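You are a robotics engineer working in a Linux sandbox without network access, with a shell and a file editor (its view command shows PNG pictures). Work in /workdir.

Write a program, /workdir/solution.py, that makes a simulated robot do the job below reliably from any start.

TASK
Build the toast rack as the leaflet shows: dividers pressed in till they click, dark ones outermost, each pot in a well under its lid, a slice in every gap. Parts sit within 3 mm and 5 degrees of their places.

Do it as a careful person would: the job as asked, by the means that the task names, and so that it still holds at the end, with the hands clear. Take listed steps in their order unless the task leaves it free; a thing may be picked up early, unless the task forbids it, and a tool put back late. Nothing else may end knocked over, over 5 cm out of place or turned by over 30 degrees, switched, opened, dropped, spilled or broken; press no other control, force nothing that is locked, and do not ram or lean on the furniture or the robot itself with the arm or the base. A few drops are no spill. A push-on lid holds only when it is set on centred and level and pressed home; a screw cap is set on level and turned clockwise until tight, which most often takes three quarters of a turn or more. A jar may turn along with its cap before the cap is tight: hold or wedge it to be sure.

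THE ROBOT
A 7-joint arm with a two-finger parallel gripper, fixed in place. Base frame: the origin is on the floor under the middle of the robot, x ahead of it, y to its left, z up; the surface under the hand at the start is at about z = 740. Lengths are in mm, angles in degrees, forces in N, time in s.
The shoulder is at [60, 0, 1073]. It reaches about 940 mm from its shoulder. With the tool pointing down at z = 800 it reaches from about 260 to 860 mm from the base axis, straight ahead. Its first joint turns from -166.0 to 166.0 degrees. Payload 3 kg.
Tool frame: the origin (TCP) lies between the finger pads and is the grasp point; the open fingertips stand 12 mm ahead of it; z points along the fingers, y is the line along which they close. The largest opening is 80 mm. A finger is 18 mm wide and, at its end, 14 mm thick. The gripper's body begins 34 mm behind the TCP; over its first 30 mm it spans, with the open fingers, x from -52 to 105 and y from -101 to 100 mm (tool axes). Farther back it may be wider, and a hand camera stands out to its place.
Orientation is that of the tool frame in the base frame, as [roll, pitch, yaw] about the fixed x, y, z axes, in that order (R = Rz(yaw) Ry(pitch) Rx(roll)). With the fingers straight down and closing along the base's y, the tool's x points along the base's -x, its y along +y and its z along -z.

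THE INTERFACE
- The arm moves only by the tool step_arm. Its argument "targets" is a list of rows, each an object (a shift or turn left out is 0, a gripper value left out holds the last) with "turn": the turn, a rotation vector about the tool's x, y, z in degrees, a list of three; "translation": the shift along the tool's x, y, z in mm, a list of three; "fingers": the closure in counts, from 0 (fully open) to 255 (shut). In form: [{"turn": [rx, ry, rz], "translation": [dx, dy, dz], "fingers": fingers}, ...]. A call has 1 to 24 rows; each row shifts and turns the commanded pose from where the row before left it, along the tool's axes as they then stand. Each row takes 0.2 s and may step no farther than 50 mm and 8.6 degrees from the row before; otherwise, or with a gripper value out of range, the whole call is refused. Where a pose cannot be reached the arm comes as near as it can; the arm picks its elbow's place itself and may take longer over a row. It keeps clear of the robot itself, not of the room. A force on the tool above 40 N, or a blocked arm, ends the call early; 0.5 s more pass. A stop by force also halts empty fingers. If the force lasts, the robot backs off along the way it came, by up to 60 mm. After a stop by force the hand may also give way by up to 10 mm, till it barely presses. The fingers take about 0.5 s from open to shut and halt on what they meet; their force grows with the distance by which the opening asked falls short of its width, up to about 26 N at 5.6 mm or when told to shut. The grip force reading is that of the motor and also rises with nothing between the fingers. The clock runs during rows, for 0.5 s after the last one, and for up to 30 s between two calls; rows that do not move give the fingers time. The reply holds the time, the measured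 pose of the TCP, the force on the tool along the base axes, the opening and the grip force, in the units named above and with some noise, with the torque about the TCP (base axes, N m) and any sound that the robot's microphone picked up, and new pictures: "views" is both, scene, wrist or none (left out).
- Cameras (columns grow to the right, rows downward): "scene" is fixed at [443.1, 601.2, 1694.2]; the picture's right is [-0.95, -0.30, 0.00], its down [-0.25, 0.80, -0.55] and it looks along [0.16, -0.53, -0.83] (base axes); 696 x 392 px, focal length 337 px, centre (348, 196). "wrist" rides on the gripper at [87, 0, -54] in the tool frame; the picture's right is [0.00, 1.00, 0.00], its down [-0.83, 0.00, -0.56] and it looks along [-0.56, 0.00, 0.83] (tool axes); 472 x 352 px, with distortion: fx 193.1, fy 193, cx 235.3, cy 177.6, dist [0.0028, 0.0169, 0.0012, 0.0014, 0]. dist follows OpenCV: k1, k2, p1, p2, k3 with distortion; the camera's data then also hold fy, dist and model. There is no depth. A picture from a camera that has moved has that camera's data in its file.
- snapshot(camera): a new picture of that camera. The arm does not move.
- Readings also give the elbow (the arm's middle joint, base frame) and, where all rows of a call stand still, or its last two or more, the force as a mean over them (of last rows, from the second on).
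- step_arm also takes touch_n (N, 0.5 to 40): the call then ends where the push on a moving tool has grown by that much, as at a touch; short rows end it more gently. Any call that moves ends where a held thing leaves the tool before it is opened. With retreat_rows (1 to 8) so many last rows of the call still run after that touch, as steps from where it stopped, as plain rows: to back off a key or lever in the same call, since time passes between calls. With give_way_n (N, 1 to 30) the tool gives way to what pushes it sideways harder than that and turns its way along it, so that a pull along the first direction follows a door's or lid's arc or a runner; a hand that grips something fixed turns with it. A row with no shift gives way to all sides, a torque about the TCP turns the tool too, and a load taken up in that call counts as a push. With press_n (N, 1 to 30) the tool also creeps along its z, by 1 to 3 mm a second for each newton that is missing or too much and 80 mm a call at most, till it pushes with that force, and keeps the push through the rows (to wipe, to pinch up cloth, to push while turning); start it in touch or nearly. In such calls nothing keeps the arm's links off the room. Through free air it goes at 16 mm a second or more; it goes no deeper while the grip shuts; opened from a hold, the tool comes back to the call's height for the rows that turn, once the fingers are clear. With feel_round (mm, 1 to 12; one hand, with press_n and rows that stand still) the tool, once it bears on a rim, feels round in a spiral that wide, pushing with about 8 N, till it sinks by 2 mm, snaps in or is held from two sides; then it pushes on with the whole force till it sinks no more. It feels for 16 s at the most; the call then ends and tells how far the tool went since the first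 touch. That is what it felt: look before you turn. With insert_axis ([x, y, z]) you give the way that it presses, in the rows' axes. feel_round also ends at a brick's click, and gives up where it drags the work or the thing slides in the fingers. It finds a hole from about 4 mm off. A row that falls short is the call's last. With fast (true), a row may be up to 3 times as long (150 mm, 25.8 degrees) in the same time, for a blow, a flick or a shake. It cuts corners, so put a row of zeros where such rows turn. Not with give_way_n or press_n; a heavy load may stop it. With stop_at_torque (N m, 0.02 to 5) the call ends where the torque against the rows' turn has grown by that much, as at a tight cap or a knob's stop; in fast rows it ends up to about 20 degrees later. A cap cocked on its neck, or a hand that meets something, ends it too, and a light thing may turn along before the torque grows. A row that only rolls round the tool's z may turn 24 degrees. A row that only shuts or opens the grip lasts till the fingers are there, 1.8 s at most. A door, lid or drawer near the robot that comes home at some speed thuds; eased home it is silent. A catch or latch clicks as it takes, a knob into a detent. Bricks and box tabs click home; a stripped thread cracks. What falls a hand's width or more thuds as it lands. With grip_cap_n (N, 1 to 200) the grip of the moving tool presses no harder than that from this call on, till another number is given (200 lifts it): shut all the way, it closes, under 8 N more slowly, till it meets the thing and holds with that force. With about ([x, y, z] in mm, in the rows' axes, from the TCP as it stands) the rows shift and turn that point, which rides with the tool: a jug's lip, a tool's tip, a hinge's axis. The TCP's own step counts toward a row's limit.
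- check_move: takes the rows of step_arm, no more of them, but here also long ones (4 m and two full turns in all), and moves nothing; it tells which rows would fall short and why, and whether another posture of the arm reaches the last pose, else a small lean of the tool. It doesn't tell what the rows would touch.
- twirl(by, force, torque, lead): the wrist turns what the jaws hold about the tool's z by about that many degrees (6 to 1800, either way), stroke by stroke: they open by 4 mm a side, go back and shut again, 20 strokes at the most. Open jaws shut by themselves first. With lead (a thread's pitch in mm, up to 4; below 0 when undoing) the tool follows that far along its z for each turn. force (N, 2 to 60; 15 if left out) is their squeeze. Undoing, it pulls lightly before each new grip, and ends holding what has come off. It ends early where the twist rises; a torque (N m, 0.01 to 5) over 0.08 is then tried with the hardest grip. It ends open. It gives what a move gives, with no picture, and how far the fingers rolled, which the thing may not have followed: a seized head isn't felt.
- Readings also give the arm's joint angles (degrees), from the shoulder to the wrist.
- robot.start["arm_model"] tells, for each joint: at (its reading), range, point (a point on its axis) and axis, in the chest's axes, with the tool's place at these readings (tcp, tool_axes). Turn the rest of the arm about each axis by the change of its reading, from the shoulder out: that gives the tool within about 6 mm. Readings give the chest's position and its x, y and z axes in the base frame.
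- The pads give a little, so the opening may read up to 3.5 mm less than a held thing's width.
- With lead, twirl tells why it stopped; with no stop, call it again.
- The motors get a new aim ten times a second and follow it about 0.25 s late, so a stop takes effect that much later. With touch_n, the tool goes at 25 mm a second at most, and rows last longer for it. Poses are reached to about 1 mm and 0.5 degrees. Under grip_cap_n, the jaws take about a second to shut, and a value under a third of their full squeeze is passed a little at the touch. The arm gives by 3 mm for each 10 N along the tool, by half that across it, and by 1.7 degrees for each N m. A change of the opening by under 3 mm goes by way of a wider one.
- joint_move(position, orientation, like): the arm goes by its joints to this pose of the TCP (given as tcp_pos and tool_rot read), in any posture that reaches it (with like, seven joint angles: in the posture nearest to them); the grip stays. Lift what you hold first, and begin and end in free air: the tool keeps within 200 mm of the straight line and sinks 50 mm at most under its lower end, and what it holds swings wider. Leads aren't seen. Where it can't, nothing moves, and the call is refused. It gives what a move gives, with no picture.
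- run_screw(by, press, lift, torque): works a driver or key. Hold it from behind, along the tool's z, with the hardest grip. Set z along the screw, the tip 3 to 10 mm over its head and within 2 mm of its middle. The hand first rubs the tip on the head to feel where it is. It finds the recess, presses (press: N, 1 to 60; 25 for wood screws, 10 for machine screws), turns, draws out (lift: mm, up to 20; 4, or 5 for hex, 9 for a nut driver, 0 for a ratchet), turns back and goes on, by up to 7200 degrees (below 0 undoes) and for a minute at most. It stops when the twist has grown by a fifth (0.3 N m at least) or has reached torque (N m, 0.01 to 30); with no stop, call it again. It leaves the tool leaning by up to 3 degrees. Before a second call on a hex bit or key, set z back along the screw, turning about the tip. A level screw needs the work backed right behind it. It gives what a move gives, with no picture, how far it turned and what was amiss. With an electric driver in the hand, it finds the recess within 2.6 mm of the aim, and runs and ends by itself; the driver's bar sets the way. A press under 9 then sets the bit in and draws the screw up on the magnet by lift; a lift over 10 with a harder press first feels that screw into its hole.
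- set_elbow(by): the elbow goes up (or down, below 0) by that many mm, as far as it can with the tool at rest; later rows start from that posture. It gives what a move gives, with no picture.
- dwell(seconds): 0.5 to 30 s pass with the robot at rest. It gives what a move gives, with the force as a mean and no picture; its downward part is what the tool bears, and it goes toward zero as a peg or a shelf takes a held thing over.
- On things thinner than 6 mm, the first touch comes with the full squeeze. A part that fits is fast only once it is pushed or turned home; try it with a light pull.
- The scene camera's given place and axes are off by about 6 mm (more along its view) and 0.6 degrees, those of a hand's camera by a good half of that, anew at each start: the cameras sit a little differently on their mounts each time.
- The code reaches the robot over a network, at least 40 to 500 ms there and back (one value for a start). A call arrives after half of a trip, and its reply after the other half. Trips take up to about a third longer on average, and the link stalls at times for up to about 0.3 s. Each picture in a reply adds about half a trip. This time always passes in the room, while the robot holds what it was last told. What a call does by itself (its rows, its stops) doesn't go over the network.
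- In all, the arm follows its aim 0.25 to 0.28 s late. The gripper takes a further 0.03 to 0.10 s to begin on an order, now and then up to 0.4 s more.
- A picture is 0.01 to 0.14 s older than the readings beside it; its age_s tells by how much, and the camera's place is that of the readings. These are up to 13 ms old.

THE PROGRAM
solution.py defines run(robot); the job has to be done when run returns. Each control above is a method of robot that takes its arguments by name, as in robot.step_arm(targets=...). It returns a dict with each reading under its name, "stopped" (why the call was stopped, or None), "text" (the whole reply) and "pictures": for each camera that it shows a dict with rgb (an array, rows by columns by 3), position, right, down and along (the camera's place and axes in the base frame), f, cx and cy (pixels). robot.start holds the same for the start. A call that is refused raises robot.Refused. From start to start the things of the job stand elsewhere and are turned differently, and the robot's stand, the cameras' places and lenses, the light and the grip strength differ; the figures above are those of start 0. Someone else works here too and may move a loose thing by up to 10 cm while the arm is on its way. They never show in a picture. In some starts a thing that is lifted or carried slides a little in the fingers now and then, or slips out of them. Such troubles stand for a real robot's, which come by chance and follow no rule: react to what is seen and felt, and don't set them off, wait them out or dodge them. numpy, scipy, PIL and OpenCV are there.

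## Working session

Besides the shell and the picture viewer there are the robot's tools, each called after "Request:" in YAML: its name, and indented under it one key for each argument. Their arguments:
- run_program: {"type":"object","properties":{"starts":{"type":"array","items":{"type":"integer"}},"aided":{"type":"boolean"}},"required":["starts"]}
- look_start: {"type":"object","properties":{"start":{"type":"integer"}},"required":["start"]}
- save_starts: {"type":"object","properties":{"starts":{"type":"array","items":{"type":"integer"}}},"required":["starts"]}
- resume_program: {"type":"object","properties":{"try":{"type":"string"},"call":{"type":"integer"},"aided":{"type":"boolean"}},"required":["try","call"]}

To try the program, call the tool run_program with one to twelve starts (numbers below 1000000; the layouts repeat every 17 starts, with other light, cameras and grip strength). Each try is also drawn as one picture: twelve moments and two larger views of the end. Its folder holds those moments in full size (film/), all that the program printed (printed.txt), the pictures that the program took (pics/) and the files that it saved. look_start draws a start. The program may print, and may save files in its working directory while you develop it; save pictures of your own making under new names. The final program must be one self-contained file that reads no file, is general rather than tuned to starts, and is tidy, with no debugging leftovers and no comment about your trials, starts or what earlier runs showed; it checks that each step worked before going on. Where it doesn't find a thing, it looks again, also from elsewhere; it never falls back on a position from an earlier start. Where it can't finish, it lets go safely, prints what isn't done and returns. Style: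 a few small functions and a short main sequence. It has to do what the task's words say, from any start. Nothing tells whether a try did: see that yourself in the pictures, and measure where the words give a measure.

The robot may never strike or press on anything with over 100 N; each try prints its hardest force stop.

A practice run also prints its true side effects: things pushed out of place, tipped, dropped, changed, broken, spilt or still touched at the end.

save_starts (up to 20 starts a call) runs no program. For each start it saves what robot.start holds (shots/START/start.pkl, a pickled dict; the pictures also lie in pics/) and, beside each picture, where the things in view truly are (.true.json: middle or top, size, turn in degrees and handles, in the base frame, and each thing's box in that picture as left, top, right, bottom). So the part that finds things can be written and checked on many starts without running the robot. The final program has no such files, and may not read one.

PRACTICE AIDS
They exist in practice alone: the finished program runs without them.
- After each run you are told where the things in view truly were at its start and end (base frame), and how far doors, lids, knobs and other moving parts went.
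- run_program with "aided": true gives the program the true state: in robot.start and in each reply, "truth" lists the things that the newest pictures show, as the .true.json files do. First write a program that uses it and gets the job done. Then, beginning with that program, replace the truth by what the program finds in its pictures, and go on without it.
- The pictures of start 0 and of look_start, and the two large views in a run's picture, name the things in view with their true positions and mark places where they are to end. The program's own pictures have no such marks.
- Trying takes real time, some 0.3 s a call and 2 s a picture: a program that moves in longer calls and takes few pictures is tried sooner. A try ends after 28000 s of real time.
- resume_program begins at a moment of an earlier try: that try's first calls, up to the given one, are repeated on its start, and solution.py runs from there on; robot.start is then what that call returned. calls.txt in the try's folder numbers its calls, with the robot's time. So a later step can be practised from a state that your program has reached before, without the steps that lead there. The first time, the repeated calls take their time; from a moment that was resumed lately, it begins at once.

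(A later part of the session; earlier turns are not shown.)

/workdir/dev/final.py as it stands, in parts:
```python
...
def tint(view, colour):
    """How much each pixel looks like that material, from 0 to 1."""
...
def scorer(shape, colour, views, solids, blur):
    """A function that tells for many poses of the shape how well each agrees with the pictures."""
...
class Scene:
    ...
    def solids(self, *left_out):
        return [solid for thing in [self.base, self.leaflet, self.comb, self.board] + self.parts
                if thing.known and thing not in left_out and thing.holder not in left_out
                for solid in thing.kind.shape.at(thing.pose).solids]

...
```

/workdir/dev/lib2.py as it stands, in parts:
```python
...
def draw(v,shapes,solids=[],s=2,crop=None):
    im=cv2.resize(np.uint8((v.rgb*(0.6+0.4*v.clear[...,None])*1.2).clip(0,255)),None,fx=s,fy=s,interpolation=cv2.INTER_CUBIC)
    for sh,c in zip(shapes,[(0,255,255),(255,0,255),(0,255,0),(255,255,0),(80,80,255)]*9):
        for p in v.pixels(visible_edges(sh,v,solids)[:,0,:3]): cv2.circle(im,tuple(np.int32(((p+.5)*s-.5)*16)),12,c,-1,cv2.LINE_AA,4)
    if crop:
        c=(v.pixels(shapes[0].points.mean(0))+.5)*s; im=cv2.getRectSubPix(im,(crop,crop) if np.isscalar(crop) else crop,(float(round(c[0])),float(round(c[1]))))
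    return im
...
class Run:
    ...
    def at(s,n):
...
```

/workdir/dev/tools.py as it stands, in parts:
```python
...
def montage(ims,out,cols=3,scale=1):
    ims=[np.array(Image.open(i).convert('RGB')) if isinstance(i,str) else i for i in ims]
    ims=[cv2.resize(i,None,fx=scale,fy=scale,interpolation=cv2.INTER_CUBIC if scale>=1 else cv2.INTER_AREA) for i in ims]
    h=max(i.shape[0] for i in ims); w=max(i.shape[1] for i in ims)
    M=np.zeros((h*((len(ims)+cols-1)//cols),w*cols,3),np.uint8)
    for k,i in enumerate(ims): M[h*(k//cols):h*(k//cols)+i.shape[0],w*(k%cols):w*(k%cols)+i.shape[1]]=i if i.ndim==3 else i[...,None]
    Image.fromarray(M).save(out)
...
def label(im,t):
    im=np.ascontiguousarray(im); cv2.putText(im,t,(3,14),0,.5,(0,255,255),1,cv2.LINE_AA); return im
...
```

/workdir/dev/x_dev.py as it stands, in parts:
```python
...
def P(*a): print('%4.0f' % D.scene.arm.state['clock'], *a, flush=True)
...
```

```bash
cd /workdir; python3 dev/ev.py 014 | sed 's/ post \[[^]]*\]//g; s/ views.*//; s/ [0-9]*s$//' | cut -c1-140
```

```text
== 014_start3 Not in place: toast slice, toast slice, toast slice, toast s  div 5 1.1mm 1d pot 2 1.8mm 0d lid 2 2.0mm 0d toa 0
    270 FORCED DROP light divider 15 24 [528 -18 845] 0.0
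   light divider: forced
    285 #41 examine light divider 1.02 err [-0 -0.2 -0.8] tilt 101/100 [511 20 753]
    285 #44 plan light divider w 73.5 at [-6 13 24.75] pick [505 20 766] lean 21 place [299 -475 788] lean 70 up [-1 0 0]
    337 #46 examine light divider 0.43 err [-2.2 0.5 2.8] tilt 22/90 [298 -463 785]
    358 #50 examine light divider 0.17 err [181.8 -156.9 -41.3] tilt 20/0 [507 93 783]
    411 #54 examine light divider 0.30 err [425.3 -107.7 -281] tilt 71/90 [741 -738 755]
    440 #58 examine light divider 0.31 err [-410.3 82.7 -310.8] tilt 72/90 [741 -738 755]
    501 #62 examine light divider 0.59 err [-0.5 -0.6 0.1] tilt 90/90 [299 -464 782]
    501 #65 plan light divider w 11.5 at [0 0 50] pick [274 -464 782] lean 70 place [513 -135 816] lean 20 up [0 0 1]
    593 FORCED DROP light divider 3 24 [577 278 844] 0.0
   light divider: forced
    608 #75 examine light divider 0.64 err [0.2 0.4 0.8] tilt 11/12 [658 278 798]
    631 #79 examine light divider 0.59 err [0.4 0.5 0.6] tilt 12/12 [659 279 797]
    686 #83 examine light divider 0.28 err [177.3 -189.5 -557.1] tilt 69/0 [740 -736 757]
    718 #87 examine light divider 0.57 err [0.5 0.4 0.4] tilt 12/12 [659 278 797]
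    718 #90 plan light divider w 11.5 at [0 0 50] pick [663 278 823] lean 11 place [537 -109 816] lean 0 up [0 0 1]
   dark divider: it slipped out of the fingers
    831 #108 examine dark divider 0.60 err [0.5 0.7 1.2] tilt 1/0 [666 207 790]
    853 #112 examine dark divider 0.44 err [358.3 -230.4 -12.2] tilt 0/0 [306 433 777]
    918 #116 examine dark divider 0.59 err [0.4 1.1 0.3] tilt 0/0 [666 207 789]
    952 #120 examine dark divider 0.26 err [675.8 -431.5 134.1] tilt 21/0 [215 -470 773]
    952 #123 plan dark divider w 11.5 at [0 0 50] pick [667 207 815] lean 1 place [562 -84 816] lean 0 up [0 0 1]
   1035 FORCED DROP jam pot 1 18 [467 223 816] 0.0
   jam pot: forced
   1070 #141 check_hold jam pot err [0.6 0.4 0.9] tilt 1/0 slid [2.3 0 -1.6] w 47.4
   1076 #140 insert jam pot False [0.3 0.9 10.2] clicks 7
   1096 #145 examine jam pot 1.16 err [4.1 0.2 2.2] tilt 8/12 [585 -55 782]
   1096 #148 plan jam pot w 48 at [0 0 45] pick [585 -52 803] lean 8 place [591 -52 797] lean 0 up [0 0 1]
   1111 #150 check_hold jam pot err [1.7 -0.5 2] tilt 7/13 slid [-5.1 -0.1 0.3] w 46.1
   1125 #149 insert jam pot False [2.7 0.4 8.1] clicks 7
   1146 #154 examine jam pot 1.00 err [-1.2 -0.8 0] tilt 0/0 [591 -52 776]
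   1246 #174 check_hold jam lid err [0.1 0.7 1.5] tilt 1/0 slid [0.8 0.3 3.3] w 14.8
   1299 FORCED DROP honey lid 10 27 [600 -175 812] 0.0
   honey lid: forced
   1316 #188 plan honey lid w 15.5 at [0 0 27.5] pick [645 -119 768] lean 10 place [382 -270 820] lean 10 up [0 0 1]
== 014_start4 Not in place: toast slice, toast slice, toast slice, toast s  div 5 0.9mm 0d pot 2 1.6mm 0d lid 2 2.8mm 0d toa 0
    130 FORCED DROP light divider 13 18 [537 -168 849] 0.0
   light divider: forced
    147 #14 examine light divider 0.70 err [-181.3 100.6 -139.8] tilt 36/0 [598 -88 784]
    168 #18 examine light divider 0.71 err [-182.2 100.3 -140.1] tilt 36/0 [597 -88 785]
    168 #21 plan light divider w 11.5 at [0 0 50] pick [602 -74 805] lean 36 place [519 -185 816] lean 0 up [0 0 1]
    225 FORCED DROP light divider 18 19 [554 -185 846] 0.1
   light divider: forced
    244 #31 examine light divider 1.00 err [-0.4 0.6 -1.2] tilt 0/0 [555 -185 791]
    261 press [553.6 -178.7 840.2] 1.2 2
    278 #37 check_hold light divider err [1.3 0 -0.3] tilt 0/0 slid [-3.7 0 0] w 11.1
    318 #45 check_hold light divider err [3.6 0.7 0] tilt 0/1 slid [-2.1 0 0] w 11.4
   dark divider: it is not where it was
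    418 #60 find_holder divider comb 0.30 [766 169 764] 179.7
    440 #63 check_hold dark divider err [383.8 -290.3 29.3] tilt 0/0 slid [-2.4 0 0] w 11.4
    482 #71 check_hold dark divider err [-2.5 0.1 -0.4] tilt 0/0 slid [-2.3 0 0] w 11.5
    532 #76 examine jam pot 0.93 err [0.6 -4.4 -1.5] tilt 12/0 [629 213 774]
    532 #79 plan jam pot w 48 at [0 0 45] pick [626 209 794] lean 12 place [741 -181 797] lean 0 up [0 0 1]
    559 #81 insert jam pot False [1.2 0.2 10.7] clicks 7
    574 #86 examine jam pot 0.62 err [-1.2 -3.2 -0.6] tilt 15/19 [746 -182 781]
    589 #90 examine jam pot 0.70 err [-0.2 -0.9 -0.4] tilt 18/19 [744 -181 781]
    589 #93 plan jam pot w 48 at [0 0 45] pick [750 -181 801] lean 18 place [741 -181 797] lean 0 up [0 0 1]
    605 #96 check_hold jam pot err [-0.7 -0.1 2.8] tilt 1/1 slid [1 -0.2 -2.5] w 47.6
    647 FORCED DROP honey pot 13 14 [439 -187 830] 0.0
   honey pot: forced
    701 #120 plan jam lid w 15.5 at [0 0 27.5] pick [836 334 768] lean 20 place [741 -181 820] lean 20 up [0 0 1]
    729 FORCED DROP jam lid 26 29 [740 -180 867] 0.0
   jam lid: forced
    742 #123 examine jam lid 0.81 err [1.2 0.8 -1.6] tilt 34/35 [765 -142 785]
    742 #126 plan jam lid w 15.5 at [0 0 27.5] pick [768 -135 797] lean 34 place [741 -181 820] lean 0 up [0 0 1]
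    759 #128 check_hold jam lid err [1.7 0.9 0.8] tilt 0/16 slid [-1.4 -0.1 1.9] w 15.1
    769 #127 insert jam lid False [-0.3 0.5 5.8] clicks 7
    784 #132 examine jam lid 1.00 err [-2 2.2 -0.2] tilt 0/0 [741 -181 807]
== 014_start5 Not in place: toast slice, toast slice, toast slice, toast s  div 5 1.1mm 0d pot 2 2.7mm 0d lid 2 3.5mm 0d toa 0
    124 #11 examine honey lid 0.65 err [314.4 -439.5 -81.8] tilt 170/0 [687 509 781]
    138 #15 examine honey lid 0.64 err [416.8 348.7 46.4] tilt 170/0 [687 508 780]
    179 #19 examine honey lid 0.55 err [104 -535.9 -7.8] tilt 159/0 [687 509 779]
    222 FORCED DROP light divider 11 18 [617 -7 847] 0.0
   light divider: forced
    235 #33 examine light divider 1.04 err [0 -0.4 0.9] tilt 90/90 [642 23 772]
    235 #36 plan light divider w 73.5 at [-6 10.2 24.75] pick [636 23 782] lean 30 place [449 225 776] lean 60 up [1 0 0]
    286 #38 examine light divider 0.45 err [-0.5 2.2 -1] tilt 90/90 [442 223 782]
    307 #42 examine light divider 0.12 err [-3.9 -33.2 94.6] tilt 90/0 [621 402 756]
    360 #46 examine light divider 0.48 err [-0.3 -0.4 4.2] tilt 23/90 [439 225 786]
    395 #50 examine light divider 0.42 err [7.7 -0.1 -5.2] tilt 0/90 [438 231 777]
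    455 #54 examine light divider 0.57 err [-0.5 0.3 -0.8] tilt 90/90 [440 222 782]
    455 #57 plan light divider w 11.5 at [0 0 50] pick [435 247 781] lean 70 place [591 -76 816] lean 20 up [0 0 1]
    520 FORCED DROP light divider 19 23 [594 -43 858] 0.2
   light divider: forced
    532 #67 examine light divider 0.60 err [-0.1 -0.6 0.6] tilt 29/29 [599 14 797]
    553 #71 examine light divider 0.22 err [126.3 -66.6 7.8] tilt 15/0 [655 263 799]
    602 #75 examine light divider 0.75 err [0 -0.4 0.5] tilt 29/29 [599 14 797]
    602 #78 plan light divider w 11.5 at [0 0 50] pick [602 3 819] lean 17 place [594 -41 816] lean 0 up [0 0 1]
   dark divider: it slipped out of the fingers
    743 #112 examine dark divider 0.99 err [0.4 0.6 1] tilt 93/90 [715 316 771]
    743 #115 plan dark divider w 73.5 at [-6 13 24.75] pick [709 316 784] lean 30 place [434 -378 788] lean 60 up [-1 0 0]
    790 #117 examine dark divider 0.68 err [0.5 1 -0.4] tilt 90/90 [431 -366 782]
    809 #121 examine dark divider 0.14 err [98.6 36.4 -193.9] tilt 90/90 [246 -482 746]
    809 #124 plan dark divider w 11.5 at [0 0 50] pick [407 -374 781] lean 70 place [603 67 816] lean 20 up [0 0 1]
    907 #142 examine honey pot 0.59 err [-0.2 -0 0] tilt 0/0 [687 510 764]
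    921 #146 examine honey pot 0.80 err [-0.5 -0.7 0.5] tilt 1/0 [687 509 764]
    921 #149 plan honey pot w 48 at [0 0 45] pick [687 509 785] lean 11 place [582 -192 797] lean 10 up [0 0 1]
    940 FORCED DROP honey pot 6 45 [608 420 815] 0.2
   honey pot: forced
    953 #152 examine honey pot 1.28 err [0.2 -0.5 -0.2] tilt 90/90 [633 520 764]
    953 #155 plan honey pot w 48 at [20 0 24] pick [628 520 783] lean 15 place [416 -483 783] lean 0 up [1 0 0]
    980 #156 check_hold honey pot err [-1.3 1.6 -0.3] tilt 90/90 slid [-1.3 -0.1 1.6] w 47.8
   1002 #157 examine honey pot 1.24 err [-0.7 0.4 -0.3] tilt 90/90 [418 -484 763]
   1002 #160 plan honey pot w 48 at [0 0 45] pick [424 -464 763] lean 30 place [411 -384 785] lean 60 up [0 0 1]
   1066 #167 check_hold honey pot err [2.9 0.4 -1.2] tilt 1/0 slid [-2.8 0.1 1.2] w 47.3
   1072 #166 insert honey pot False [0.6 -0.1 8.7] clicks 7
   1087 #171 examine honey pot 0.72 err [-0.2 0.4 -0.2] tilt 12/12 [583 -193 780]
   1102 #175 examine honey pot 0.82 err [-0.1 -0.4 0.4] tilt 11/12 [583 -193 780]
   1102 #178 plan honey pot w 48 at [0 0 45] pick [586 -196 801] lean 11 place [582 -193 797] lean 0 up [0 0 1]
   1148 #185 examine jam lid 1.01 err [-0.1 1.2 -0.4] tilt 23/23 [542 348 759]
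   1148 #188 plan jam lid w 15.5 at [0 0 27.5] pick [537 348 772] lean 23 place [607 108 820] lean 0 up [0 0 1]
   1168 FORCED DROP jam lid 14 15 [605 108 844] 0.3
   jam lid: forced
   1183 #191 examine jam lid 1.00 err [0.9 -1.8 -0.2] tilt 0/0 [607 108 807]
   1195 #194 examine honey lid -0.12 err [23.5 22.1 -598.6] tilt 96/0 [693 442 786]
   1210 #198 examine honey lid -0.10 err [156.2 213.5 -106.6] tilt 64/0 [907 37 803]
== 014_start6 Not in place: honey pot, honey lid, toast slice, toast slice  div 5 0.7mm 0d pot 1 1.1mm 0d lid 0 toa 0
    58 #1 find_holder toast board 0.32 [636 -424 752] 172.9
    186 FORCED DROP light divider 16 18 [514 -26 844] 0.4
   light divider: forced
    200 #24 judge light divider 0.01 moved [-5 -0 -5.6] err [6.7 -8.7 8.9] tilt 7/83
    200 #22 examine light divider 0.79 err [1 -3.2 -0.6] tilt 90/83 [520 -14 772]
    200 #25 plan light divider None
    217 press [520 -13.2 790.3] 0.5 1
    220 #26 drag light divider [548 14 772]
    236 #27 examine light divider 1.03 err [0.8 -0.2 0] tilt 90/90 [541 6 772]
    236 #30 plan light divider w 73.5 at [-6 10.2 24.75] pick [540 12 782] lean 59 place [385 -495 788] lean 30 up [-1 0 0]
    291 #32 examine light divider 0.54 err [0.2 -0.6 0.1] tilt 22/90 [393 -498 782]
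    315 #36 examine light divider 0.61 err [-0 -1.2 2.3] tilt 66/90 [393 -500 783]
    373 #40 examine light divider 0.91 err [0.5 -0.7 -0.4] tilt 90/90 [393 -499 782]
    373 #43 plan light divider w 11.5 at [0 0 50] pick [399 -474 782] lean 70 place [515 -26 816] lean 20 up [0 0 1]
    501 #66 plan light divider w 11.5 at [0 0 50] pick [766 377 814] lean 10 place [619 2 816] lean 10 up [0 0 1]
    583 press [444 -39.7 840.7] 0.4 6
    600 FORCED DROP dark divider 10 17 [748 260 842] 0.1
   dark divider: forced
    614 #85 examine dark divider 0.66 err [1.3 0.1 -10.4] tilt 179/0 [768 305 799]
    636 #89 examine dark divider 0.42 err [7.4 -227.7 272.8] tilt 90/0 [491 530 782]
    690 #93 examine dark divider 0.48 err [-1 -0.9 -11.2] tilt 177/0 [768 304 800]
    690 #96 plan dark divider w 11.5 at [0 0 8] pick [768 305 816] lean 29 place [422 390 782] lean 60 up [-1 0 0]
    752 #98 examine dark divider 0.74 err [0.5 -1 -0.4] tilt 90/90 [423 364 782]
    752 #101 plan dark divider w 11.5 at [0 0 50] pick [423 389 781] lean 70 place [653 11 816] lean 20 up [0 0 1]
    823 #108 examine jam pot 1.02 err [-1.1 -0.2 -0.5] tilt 17/21 [589 289 769]
    823 #111 plan jam pot w 48 at [0 0 45] pick [583 289 789] lean 17 place [695 22 797] lean 0 up [0 0 1]
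    845 FORCED DROP jam pot 11 18 [679 83 886] 0.0
   jam pot: forced
    904 #127 plan honey pot None
   honey pot: the hand cannot get at it
    923 #132 plan honey pot None
   honey pot: the hand cannot get at it
    940 #137 plan honey pot None
   honey pot: the hand cannot get at it
    959 #142 plan honey pot None
   honey pot: the hand cannot get at it
    978 #147 plan honey pot None
   honey pot: the hand cannot get at it
    996 #152 plan honey pot None
   honey pot: the hand cannot get at it
   1014 #157 plan honey pot None
   honey pot: the hand cannot get at it
   1031 #162 plan honey pot None
   honey pot: the hand cannot get at it
   1048 #167 plan honey pot None
   honey pot: the hand cannot get at it
   1066 #172 plan honey pot None
   honey pot: the hand cannot get at it
   1084 #177 plan honey pot None
   honey pot: the hand cannot get at it
   1101 #182 plan honey pot None
   honey pot: the hand cannot get at it
   1117 #187 plan honey pot None
   honey pot: the hand cannot get at it
   1134 #192 plan honey pot None
   honey pot: the hand cannot get at it
   1152 #197 plan jam lid w 15.5 at [0 0 27.5] pick [865 160 768] lean 12 place [695 23 820] lean 0 up [0 0 1]
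   1173 #200 check_hold jam lid err [-170.5 -136 75] tilt 0/0 slid [-1.5 0 2.3] w 16.8
   1205 #208 plan honey lid w 15.5 at [0 0 27.5] pick [575 153 768] lean 10 place [403 -56 820] lean 10 up [0 0 1]
   1226 FORCED DROP honey lid 16 19 [404 -56 866] 0.0
   honey lid: forced
   1242 #211 examine honey lid 0.76 err [-1 0.4 -1.3] tilt 66/66 [390 18 765]
   1242 #214 plan honey lid w 15.5 at [0 0 27.5] pick [387 30 771] lean 56 place [403 -56 820] lean 10 up [0 0 1]
   1313 #221 examine honey lid 0.68 err [2.2 -0 0.1] tilt 4/0 [404 -57 766]
   1330 #225 examine honey lid 0.85 err [1.1 0.4 5] tilt 178/0 [403 -57 761]
   1330 #228 plan honey lid None
   honey lid: the hand cannot get at it
   1350 #230 examine honey lid 0.89 err [0.4 -1.1 6.4] tilt 178/0 [403 -57 760]
   1350 #233 plan honey lid None
   honey lid: the hand cannot get at it
   1370 #235 examine honey lid 0.84 err [-0.5 1.1 5.4] tilt 178/0 [403 -57 761]
   1370 #238 plan honey lid None
   honey lid: the hand cannot get at it
   1388 #240 examine honey lid 0.70 err [-0.5 0.6 10.2] tilt 171/0 [402 -55 756]
   1405 #244 examine honey lid 0.98 err [-2 -1.3 7.5] tilt 170/0 [403 -57 758]
   1405 #247 plan honey lid None
   honey lid: the hand cannot get at it
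   1428 #249 examine honey lid 0.88 err [-0.7 0.1 6] tilt 175/0 [403 -57 760]
   1428 #252 plan honey lid None
   honey lid: the hand cannot get at it
   1448 #254 examine honey lid 0.78 err [0.5 -0.3 8.4] tilt 172/0 [401 -56 758]
   1448 #257 plan honey lid None
   honey lid: the hand cannot get at it
   1467 #259 examine honey lid 0.85 err [-0.1 0.8 5.5] tilt 178/0 [403 -57 761]
   1467 #262 plan honey lid None
   honey lid: the hand cannot get at it
   1487 #264 examine honey lid 0.66 err [0 0.7 0.1] tilt 5/0 [403 -56 766]
   1505 #268 examine honey lid 0.60 err [0.8 -1.1 11.3] tilt 167/0 [402 -55 755]
   1551 #272 examine honey lid 0.83 err [0.7 1.3 8.2] tilt 173/0 [403 -58 758]
   1551 #275 plan honey lid None
   honey lid: the hand cannot get at it
   1571 #277 examine honey lid 0.85 err [0.5 -1.1 7.4] tilt 175/0 [403 -57 759]
   1571 #280 plan honey lid None
   honey lid: the hand cannot get at it
   1591 #282 examine honey lid 0.82 err [-0 -1.6 7.3] tilt 175/0 [403 -58 759]
   1591 #285 plan honey lid None
   honey lid: the hand cannot get at it
   1610 #287 examine honey lid 0.81 err [-0.3 -0.7 9.6] tilt 174/0 [402 -56 756]
   1610 #290 plan honey lid None
   honey lid: the hand cannot get at it
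   1630 #292 examine honey lid 0.88 err [-0.1 2 6.8] tilt 170/0 [403 -56 759]
   1630 #295 plan honey lid None
   honey lid: the hand cannot get at it
```

```bash
cd /workdir; for s in 5 6; do grep -B2 -A1 "passed its limit" runs/014_start$s/trace.txt | cut -c1-230; echo; done; awk '$2>1070 && $2<1077' runs/014_start3/trace.txt | cut -c1-170; grep -h "find_holder" runs/014*/out.txt | sed 's/  */ /g'; head -11 runs/014_start5/out.txt | tail -8 | sed 's/  */ /g'
cd dev; python3 - <<'E'
from lib2 import *
ims=[]
for r,n,m in (('014_start3',46,65),('014_start5',38,57),('014_start6',32,43),('014_start3',108,123)):
    R=Run(r); sc,p,V=R.at(n); P=R.at(m)[1].pose
    for v in V:
        ims.append(label(draw(v,[p.kind.shape.at(P)],sc.solids(p),2,280),'%.2f'%scorer(p.kind.shape,p.colour,[v],sc.solids(p),1)(P[None])[0]))
        v.rgb=np.dstack([tint(v,p.colour)*200]*3); ims.append(draw(v,[p.kind.shape.at(P)],sc.solids(p),2,280))
montage(ims,'../pics/b.png',6,1)
E
```

```text
317 728.8 9  {'touch_n': 4} [715.1, 355.0, 814.9] [179.7, 0.2, -179.7] F [-0.8, -0.5, 0.3] T [-0.02, 0.0, 0.01] w 22.5 0.0  J [21.4, 54.1, 9.7, 74.5, -9.8, 51.9, 32.9]
318 730.1 3 [255] {'grip_cap_n': 200} [715.0, 355.0, 815.0] [179.7, 0.2, -179.7] F [-0.08, 0.33, 0.16] T [0.05, 0.01, 0.03] w 11.3 45.1  J [21.4, 54.1, 9.7, 74.5, -9.8, 51.9, 32.9]
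319 731.6 18   [712.4, 345.1, 846.6] [179.6, 0.5, 179.8] F [0.1, 0.1, 0.3] T [0.0, 0.02, 0.01] w 0.2 31.3 ['stops so far: 1, the hardest at 40 N', 'stopped in row 4: the force on the tool passed its limit at 40 N (the '] J [20.5, 
320 732.7 3   [712.3, 345.6, 900.0] [179.6, 0.5, 179.8] F [-0.3, -0.6, -0.1] T [-0.03, -0.03, -0.01] w 0.2 31.3 ['stops so far: 1, the hardest at 40 N'] J [20.3, 44.7, 10.4, 78.1, -8.4, 57.4, 32.4]

470 1165.3 1   [858.7, 155.2, 799.8] [167.9, -0.2, 127.0] F [0.8, -0.7, 0.1] T [0.01, 0.0, -0.01] w 35.9 0.0  J [4.8, 66.2, 9.1, 57.3, -3.1, 46.2, 62.7]
471 1167.7 7  {'touch_n': 4} [864.0, 159.8, 768.1] [167.9, -0.2, 127.1] F [-0.4, -0.9, 2.8] T [-0.07, 0.05, -0.01] w 36.1 0.6  J [5.9, 72.7, 8.7, 49.9, -3.0, 47.1, 62.6]
472 1168.8 3 [255] {'grip_cap_n': 25} [864.3, 159.7, 768.1] [168.0, -0.2, 127.1] F [-3.37, -1.31, 8.09] T [-0.02, 0.01, 0.01] w 15.8 25.1 ['stops so far: 1, the hardest at 40 N', 'stopped in row 1: the force on the tool passed its
473 1173.3 17   [692.7, 22.8, 845.2] [179.9, 0.1, 180.0] F [-0.2, 0.2, 0.3] T [0.05, 0.01, -0.03] w 16.8 0.0 ['stops so far: 1, the hardest at 40 N'] J [-14.2, 33.5, 17.1, 108.3, -14.4, 40.2, 11.2]

416 1071.7 2   [591.9, -51.9, 814.3] [180.0, 0.6, -148.6] F [-0.2, 0.4, 0.4] T [0.02, -0.01, 0.01] w 47.4 24.3  J [-3.4, 23.6, -2.0, 130.4, 2.7, 25.5, -39.1]
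417 1074.4 9  {'touch_n': 12} [592.2, -52.3, 806.8] [180.0, 0.6, -148.6] F [-0.25, 0.14, -0.66] T [0.01, -0.02, -0.02] w 47.4 23.5  J [-3.5, 24.7, -1.9, 130.1, 2.7, 24.7,
418 1075.7 18  {'touch_n': 2.5} [592.0, -52.3, 806.4] [180.0, 0.6, -148.6] F [-0.3, -0.4, 0.3] T [0.01, -0.01, -0.02] w 47.4 24.0 ['stopped in row 2: the force on the too
 19 #0 find_holder white base 1.03 [ 487. -164. 766.] -43.4 6s
 53 #1 find_holder toast board 0.51 [ 540. -522. 752.] 6.6 4s
 53 #2 find_holder divider comb 0.41 [666. 171. 764.] 0.0 4s
 19 #0 find_holder white base 0.66 [ 596. -180. 766.] -88.8 6s
 47 #1 find_holder toast board 0.47 [ 640. -526. 752.] 11.4 4s
 47 #2 find_holder divider comb 0.41 [758. 169. 764.] -179.7 5s
 418 #60 find_holder divider comb 0.30 [766. 169. 764.] 179.7 5s
 19 #0 find_holder white base 0.97 [592. -42. 766.] -4.8 6s
 50 #1 find_holder toast board 0.36 [ 625. -378. 752.] -178.4 4s
 50 #2 find_holder divider comb 0.41 [715. 318. 764.] 0.1 4s
 26 #0 find_holder white base 0.83 [549. -19. 766.] -74.4 5s
 58 #1 find_holder toast board 0.32 [ 636. -424. 752.] 172.9 4s
 58 #2 find_holder divider comb 0.40 [766. 268. 764.] 0.0 4s
 86 #3 spot jam pot 0.73 err [0.4 0.7 0. ] tilt 0/0 3s
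 86 #4 spot honey pot 1.20 err [ 0.6 1. -0. ] tilt 180/0 4s
 86 #5 spot jam lid 0.91 err [-1.3 -0.5 -0. ] tilt 22/23 4s
 86 #6 spot honey lid 0.53 err [103. 180.6 521.2] tilt 97/0 4s
 86 #7 spot honey pot 1.21 err [ 0.6 0.4 -0. ] tilt 180/0 4s
 86 #8 spot jam lid 0.91 err [-1.1 0.9 -0. ] tilt 22/23 4s
 86 #9 spot jam pot 0.75 err [-3.1 1.5 -4.9] tilt 168/0 3s
 86 #10 spot honey lid 0.52 err [-59.7 529.8 122.4] tilt 164/0 4s
```

View /workdir/pics/b.png

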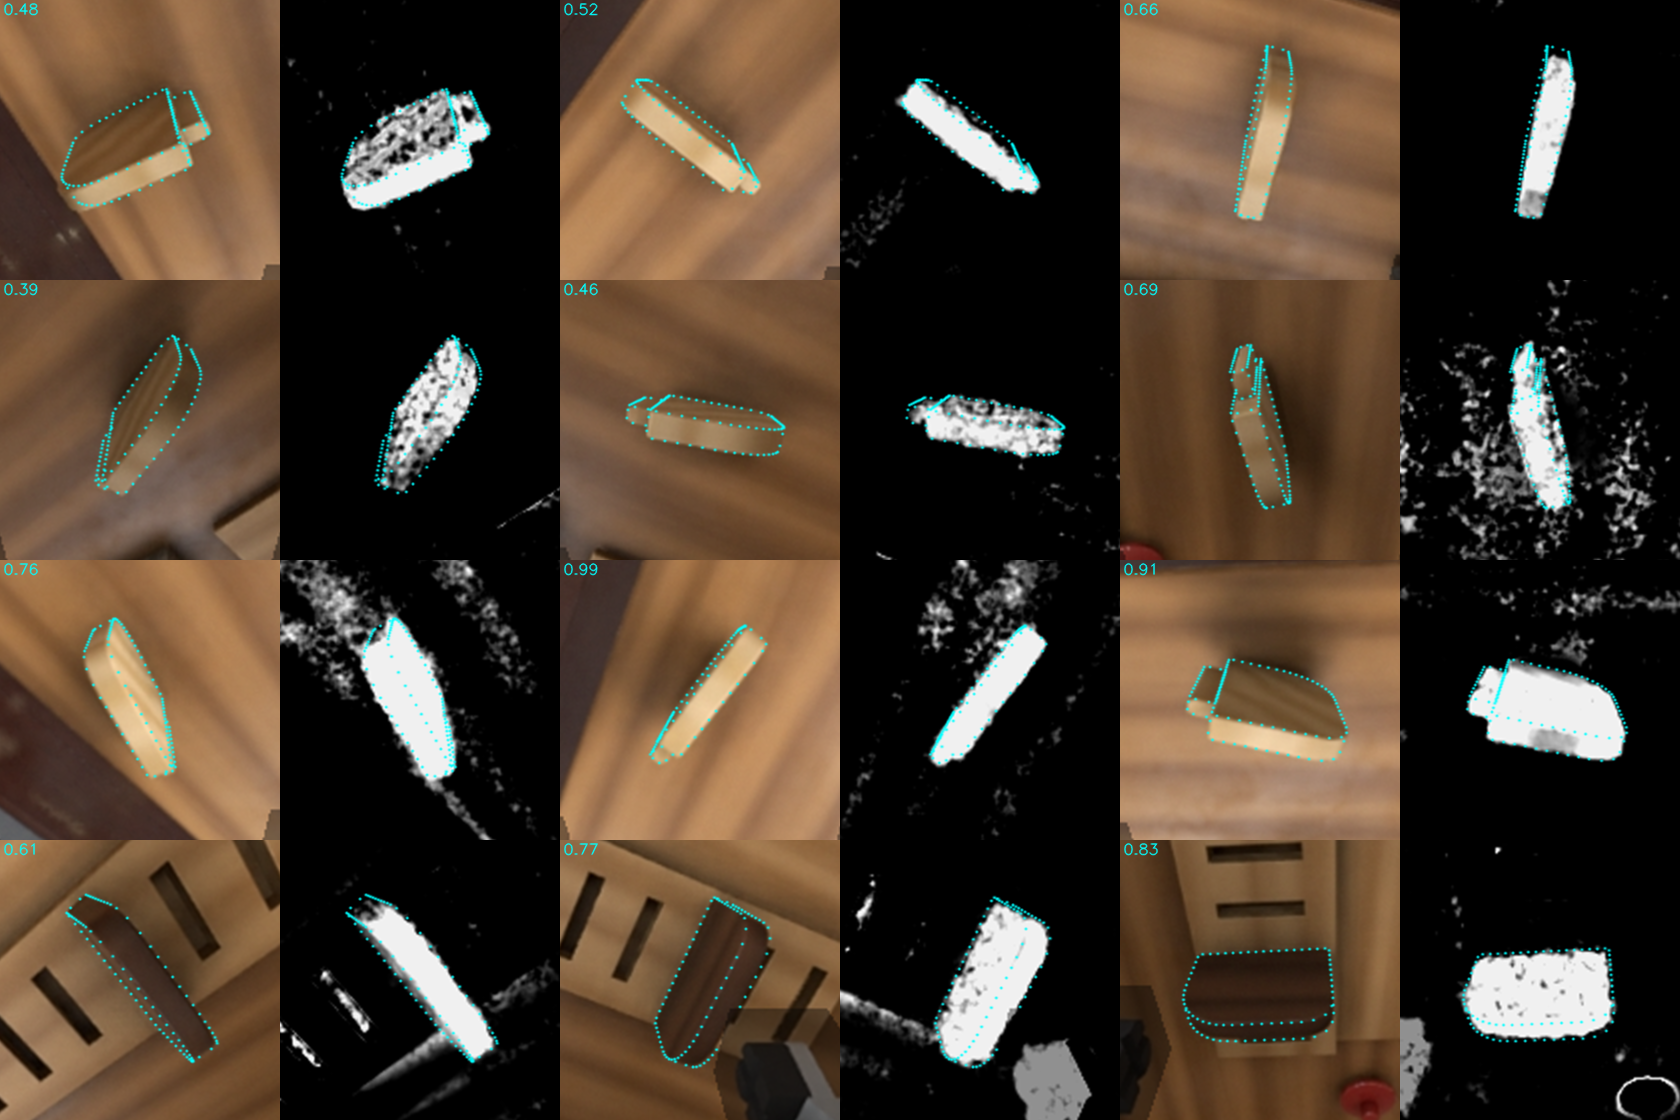

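```bash
cd /workdir/dev; wc -l p_*.py; cat p_head.py p_shape.py p_kit.py
```

```text
  145 p_arm.py
  101 p_head.py
  258 p_job.py
   68 p_kit.py
  171 p_look.py
  120 p_scene.py
  203 p_search.py
   86 p_shape.py
  129 p_view.py
 1281 total
"""Builds the toast rack: light dividers, dark dividers, pots, lids, toast.

Lengths are in mm and angles in degrees; poses are 4 x 4 matrices in the base frame.
Plates (dividers, slices), their rows and the marble base share one convention:
x runs along a plate, y along the row, z up.
"""
from contextlib import suppress
from dataclasses import dataclass
from itertools import product

import cv2
import numpy as np
from scipy import ndimage
from scipy.spatial import ConvexHull
from scipy.spatial.transform import Rotation

# The kit.
TABLE_Z = 740.0
PITCH = 36.0
WELL_Y, WELL_DEPTH = 151.0, 14.0
LID_SEAT = 41.0

UP = np.array([0.0, 0.0, 1.0])
RANDOM = np.random.default_rng(0)

# Slack of a fit, along and about x, y and z.
FREE = (20, 20, 20, 20, 20, 20)
FLAT = (20, 20, 0, 0, 0, 10)
NUDGE = (4, 4, 0, 0, 0, 2)

# Scores from which the pictures count as showing a thing.
GLIMPSED, HOLDER_SEEN, SEATED_SEEN, PART_SEEN = 0.15, 0.25, 0.35, 0.72

REGRIP_COST = 40

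# The robot.
UPPER_ARM, FOREARM, FOREARM_KINK = 326.6, 392.8, 12.1
WRIST_BEHIND_TCP, WRIST_OFFSET = 207.0, 88.0
CAMERA_IN_TOOL = np.array([87.0, 0.0, -54.0])
SIGHT_IN_TOOL = np.array([-0.45, 0.0, 0.893])
SAFE_Z = TABLE_Z + 160


class Trouble(Exception):
    """A step did not work."""


class Missing(Trouble):
    """A part is nowhere to be seen."""


# ---------------------------------------------------------------- geometry

def shift(x=0.0, y=0.0, z=0.0):
    pose = np.eye(4)
    pose[:3, 3] = x, y, z
    return pose


def turn(x=0.0, y=0.0, z=0.0):
    pose = np.eye(4)
    pose[:3, :3] = cv2.Rodrigues(np.radians([x, y, z]))[0]
    return pose


def turn_of(pose):
    return Rotation.from_matrix(pose[:3, :3]).as_rotvec(degrees=True)


def share_of(pose, share):
    return shift(*share * pose[:3, 3]) @ turn(*share * turn_of(pose))


def between(first, second):
    """The second pose in the frame of the first."""
    return np.linalg.solve(first, second)


def carry(pose, points):
    return np.asarray(points, float) @ pose[:3, :3].T + pose[:3, 3]


def moved_to(pose, position):
    return shift(*(position - pose[:3, 3])) @ pose


def bearing(vector):
    return np.degrees(np.arctan2(vector[1], vector[0]))


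def wrap(angle, low=-180.0):
    return (angle - low) % 360 + low


def unit(vectors):
    return vectors / (np.linalg.norm(vectors, axis=-1, keepdims=True) + 1e-12)


def hand_down(heading, lean=0.0):
    """Fingers down, camera facing the heading; a positive lean raises the camera."""
    return turn(z=heading) @ turn(y=180 + lean)


# ---------------------------------------------------------------- shapes

@dataclass
class Shape:
    """Convex solids as (corners, planes), and samples of their edges.

    An edge sample holds a point, the tangent and the normals of the two faces that meet there.
    """
    edges: np.ndarray
    solids: list

    @property
    def points(self):
        return self.edges[:, 0, :3]

    @property
    def skin(self):
        """Enough points to tell whether the shape touches something."""
        points = np.vstack([corners for corners, _ in self.solids] + [self.points])
        return points[np.unique(points // 9, axis=0, return_index=True)[1]]

    @property
    def middle(self):
        corners = np.vstack([corners for corners, _ in self.solids])
        return (corners.min(0) + corners.max(0)) / 2

    def at(self, pose):
        back = np.linalg.inv(pose)
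        return Shape(self.edges @ pose.T, [(carry(pose, c), planes @ back) for c, planes in self.solids])


def union(*shapes):
    return Shape(np.concatenate([s.edges for s in shapes]), [solid for s in shapes for solid in s.solids])


def edge_samples(start, end, first_normal, second_normal):
    count = max(1, round(np.linalg.norm(end - start) / 5))
    return [[(*(start + (end - start) * (i + 0.5) / count), 1), (*unit(end - start), 0),
             (*first_normal, 0), (*second_normal, 0)] for i in range(count)]


def prism(outline, bottom, top):
    """The outline is convex and runs anticlockwise."""
    low, high = (np.insert(np.array(outline, float), 2, z, axis=1) for z in (bottom, top))
    sides = unit(np.cross(low - np.roll(low, 1, axis=0), UP))
    edges, planes = [], [(*UP, -top), (*-UP, bottom)]
    for i, side in enumerate(sides):
        edges += edge_samples(low[i - 1], low[i], side, -UP) + edge_samples(high[i - 1], high[i], side, UP)
        edges += edge_samples(low[i - 1], high[i - 1], sides[i - 1], side)
        planes.append((*side, -side @ low[i]))
    return Shape(np.array(edges), [(np.vstack([low, high]), np.array(planes))])


def mouth(outline, z):
    """The rim of a hole in a level face."""
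    rim = np.insert(np.array(outline, float), 2, z, axis=1)
    return Shape(np.array([e for i in range(len(rim)) for e in edge_samples(rim[i - 1], rim[i], UP, UP)]), [])


def unseen(shape):
    return Shape(shape.edges[:0], shape.solids)


def oblong(width, length, x=0.0, y=0.0):
    return [(x + i * width / 2, y + j * length / 2) for i, j in ((-1, -1), (1, -1), (1, 1), (-1, 1))]


def arc(radius, x=0.0, y=0.0, angles=range(0, 360, 12)):
    return [(x + radius * np.cos(a), y + radius * np.sin(a)) for a in np.radians(angles)]


def plate(foot, width, height, thickness, front_radius, back_radius):
    """An upright plate whose two top corners are rounded."""
    back = arc(back_radius, width / 2 - back_radius, height - back_radius, range(0, 91, 15))
    front = arc(front_radius, front_radius - width / 2, height - front_radius, range(90, 181, 30))
    return prism([(foot / 2, 0), *back, *front, (-foot / 2, 0)], -thickness / 2, thickness / 2).at(turn(x=90))


def places(count):
    return PITCH * (np.arange(count) - (count - 1) / 2)


def lattice(*axes):
    return np.stack(np.meshgrid(*axes), -1).reshape(-1, len(axes))


# ---------------------------------------------------------------- the kit

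@dataclass
class Grip:
    """A tool pose in the frame of a part."""
    pose: np.ndarray
    width: float
    opening: float
    cost: float


@dataclass(eq=False)
class Kind:
    name: str
    shape: Shape
    depth: float = 0  # how far it enters its seat
    tolerance: float = 4.5  # how far off its seat it may look
    squeeze: float = 25
    spins: tuple = (0,)  # turns about z that leave it the same
    falls: tuple = ()  # attitudes in which it may be found
    rests: tuple = ()  # attitudes in which it may be set down for a new grip, each with its cost
    grips: tuple = ()

    def add_grips(self, width, opening, axes, points):
        """Grips from all round the y of the axes, at points given as x, y, z and cost."""
        skin = self.shape.skin
        for (*point, cost), heading, lean in product(points, (0, 180), range(-180, 180, 10)):
            pose = shift(*point) @ axes @ hand_down(heading, lean)
            if carry(np.linalg.inv(pose), skin)[:, 2].min() > -31:
                self.grips += (Grip(pose, width, opening, cost),)


ROUND, UPRIGHT = tuple(range(0, 360, 15)), np.eye(4)

BASE = Kind("base", union(prism(oblong(120, 374), -26, 0), *(mouth(oblong(50, 8, y=y), 0) for y in places(7)),
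                          *(mouth(arc(25.3, y=y), 0) for y in (-WELL_Y, WELL_Y))))
COMB = Kind("comb", union(prism(oblong(210, 260, x=-54.5), -24, -14), prism(oblong(90, 256), -14, 0)))
BOARD = Kind("board", union(prism(oblong(139, 250), -12, 0), *(prism(oblong(117, 17, y=y), 0, 23.5) for y in places(7))))
LEAFLET = Kind("leaflet", prism(oblong(4, 420, x=2), 0, 322).at(turn(y=35)))

DIVIDER = Kind("divider", union(plate(83, 83, 61.5, 11.5, 14, 29.5), prism(oblong(49, 7.5), -12, 0)),
               depth=12, squeeze=200, falls=(UPRIGHT, *[turn(x=90), turn(x=-90)] * 3),
               rests=((turn(x=90), 0), (turn(x=-90), 0), (turn(y=-90), 10), (turn(y=90), 16)))
DIVIDER.add_grips(11.5, 22, UPRIGHT, [(0, 0, 50, 0), (-5, 0, 63, 8), (-25, 0, 48, 8), (22, 0, 43, 8),
                                      (-30, 0, 25, 12), (30, 0, 25, 12), (-42, 0, 20, 15), (42, 0, 20, 15), (0, 0, 8, 12)])
DIVIDER.add_grips(73.5, 80, turn(x=90), [(-6, y, 24.75, abs(y) / 3) for y in (0, -5, 5, -8, 8, -10.2, 10.2, -13, 13)])
DIVIDER_CREST = lattice(range(-20, 11, 5), [0], [61.5])

SLICE = Kind("slice", plate(99, 104, 105, 14.5, 16, 16), depth=62, tolerance=2.2, squeeze=20, spins=(0, 180),
             falls=(UPRIGHT, turn(x=90)), rests=((UPRIGHT, 0), (turn(y=-90), 10), (turn(y=90), 10)))
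SLICE.add_grips(15.5, 23, UPRIGHT, [(0, 0, 95, 0), (0, 0, 104, 8), (-38, 0, 88, 10), (38, 0, 88, 10),
                                    (-42, 0, 50, 14), (42, 0, 50, 14)])

POT = Kind("pot", union(prism(arc(23.8), 0, 48), mouth(arc(20.7), 48)), depth=WELL_DEPTH, spins=ROUND,
           falls=(UPRIGHT, turn(y=90)), rests=((UPRIGHT, 0), (turn(y=90), 10), (turn(y=-90), 10)))
POT.add_grips(48, 68, UPRIGHT, [(0, 0, 45, 0), (0, 0, 36, 4), (0, 0, 24, 5), (0, 0, 10, 5), (8, 0, 36, 7), (8, 0, 20, 7)])
POT.add_grips(48, 56, UPRIGHT, [(0, 0, 45, 5), (0, 0, 36, 9), (8, 0, 36, 12)])
POT.add_grips(48, 62, turn(x=90), [(20, 0, 24, 10)])

LID = Kind("lid", union(prism(arc(24.8), 7.5, 10.5), prism(arc(8, angles=range(0, 360, 30)), 14.5, 27.5),
                        unseen(prism(arc(19), 0, 7.5))), depth=7, spins=ROUND,
           falls=(UPRIGHT, UPRIGHT, turn(y=137), turn(y=180)),
           rests=((UPRIGHT, 0), (turn(y=25), 3), (turn(y=50), 8), (turn(y=137), 5)))
LID.add_grips(15.5, 36, UPRIGHT, [(0, 0, 27.5, 0)])
LID.grips = tuple(grip for grip in LID.grips if grip.pose[2, 2] < 0.1)
LID.add_grips(49.6, 64, UPRIGHT, [(0, 0, 9, 15), (7, 0, 9, 17), (0, 0, 3, 17)])
```

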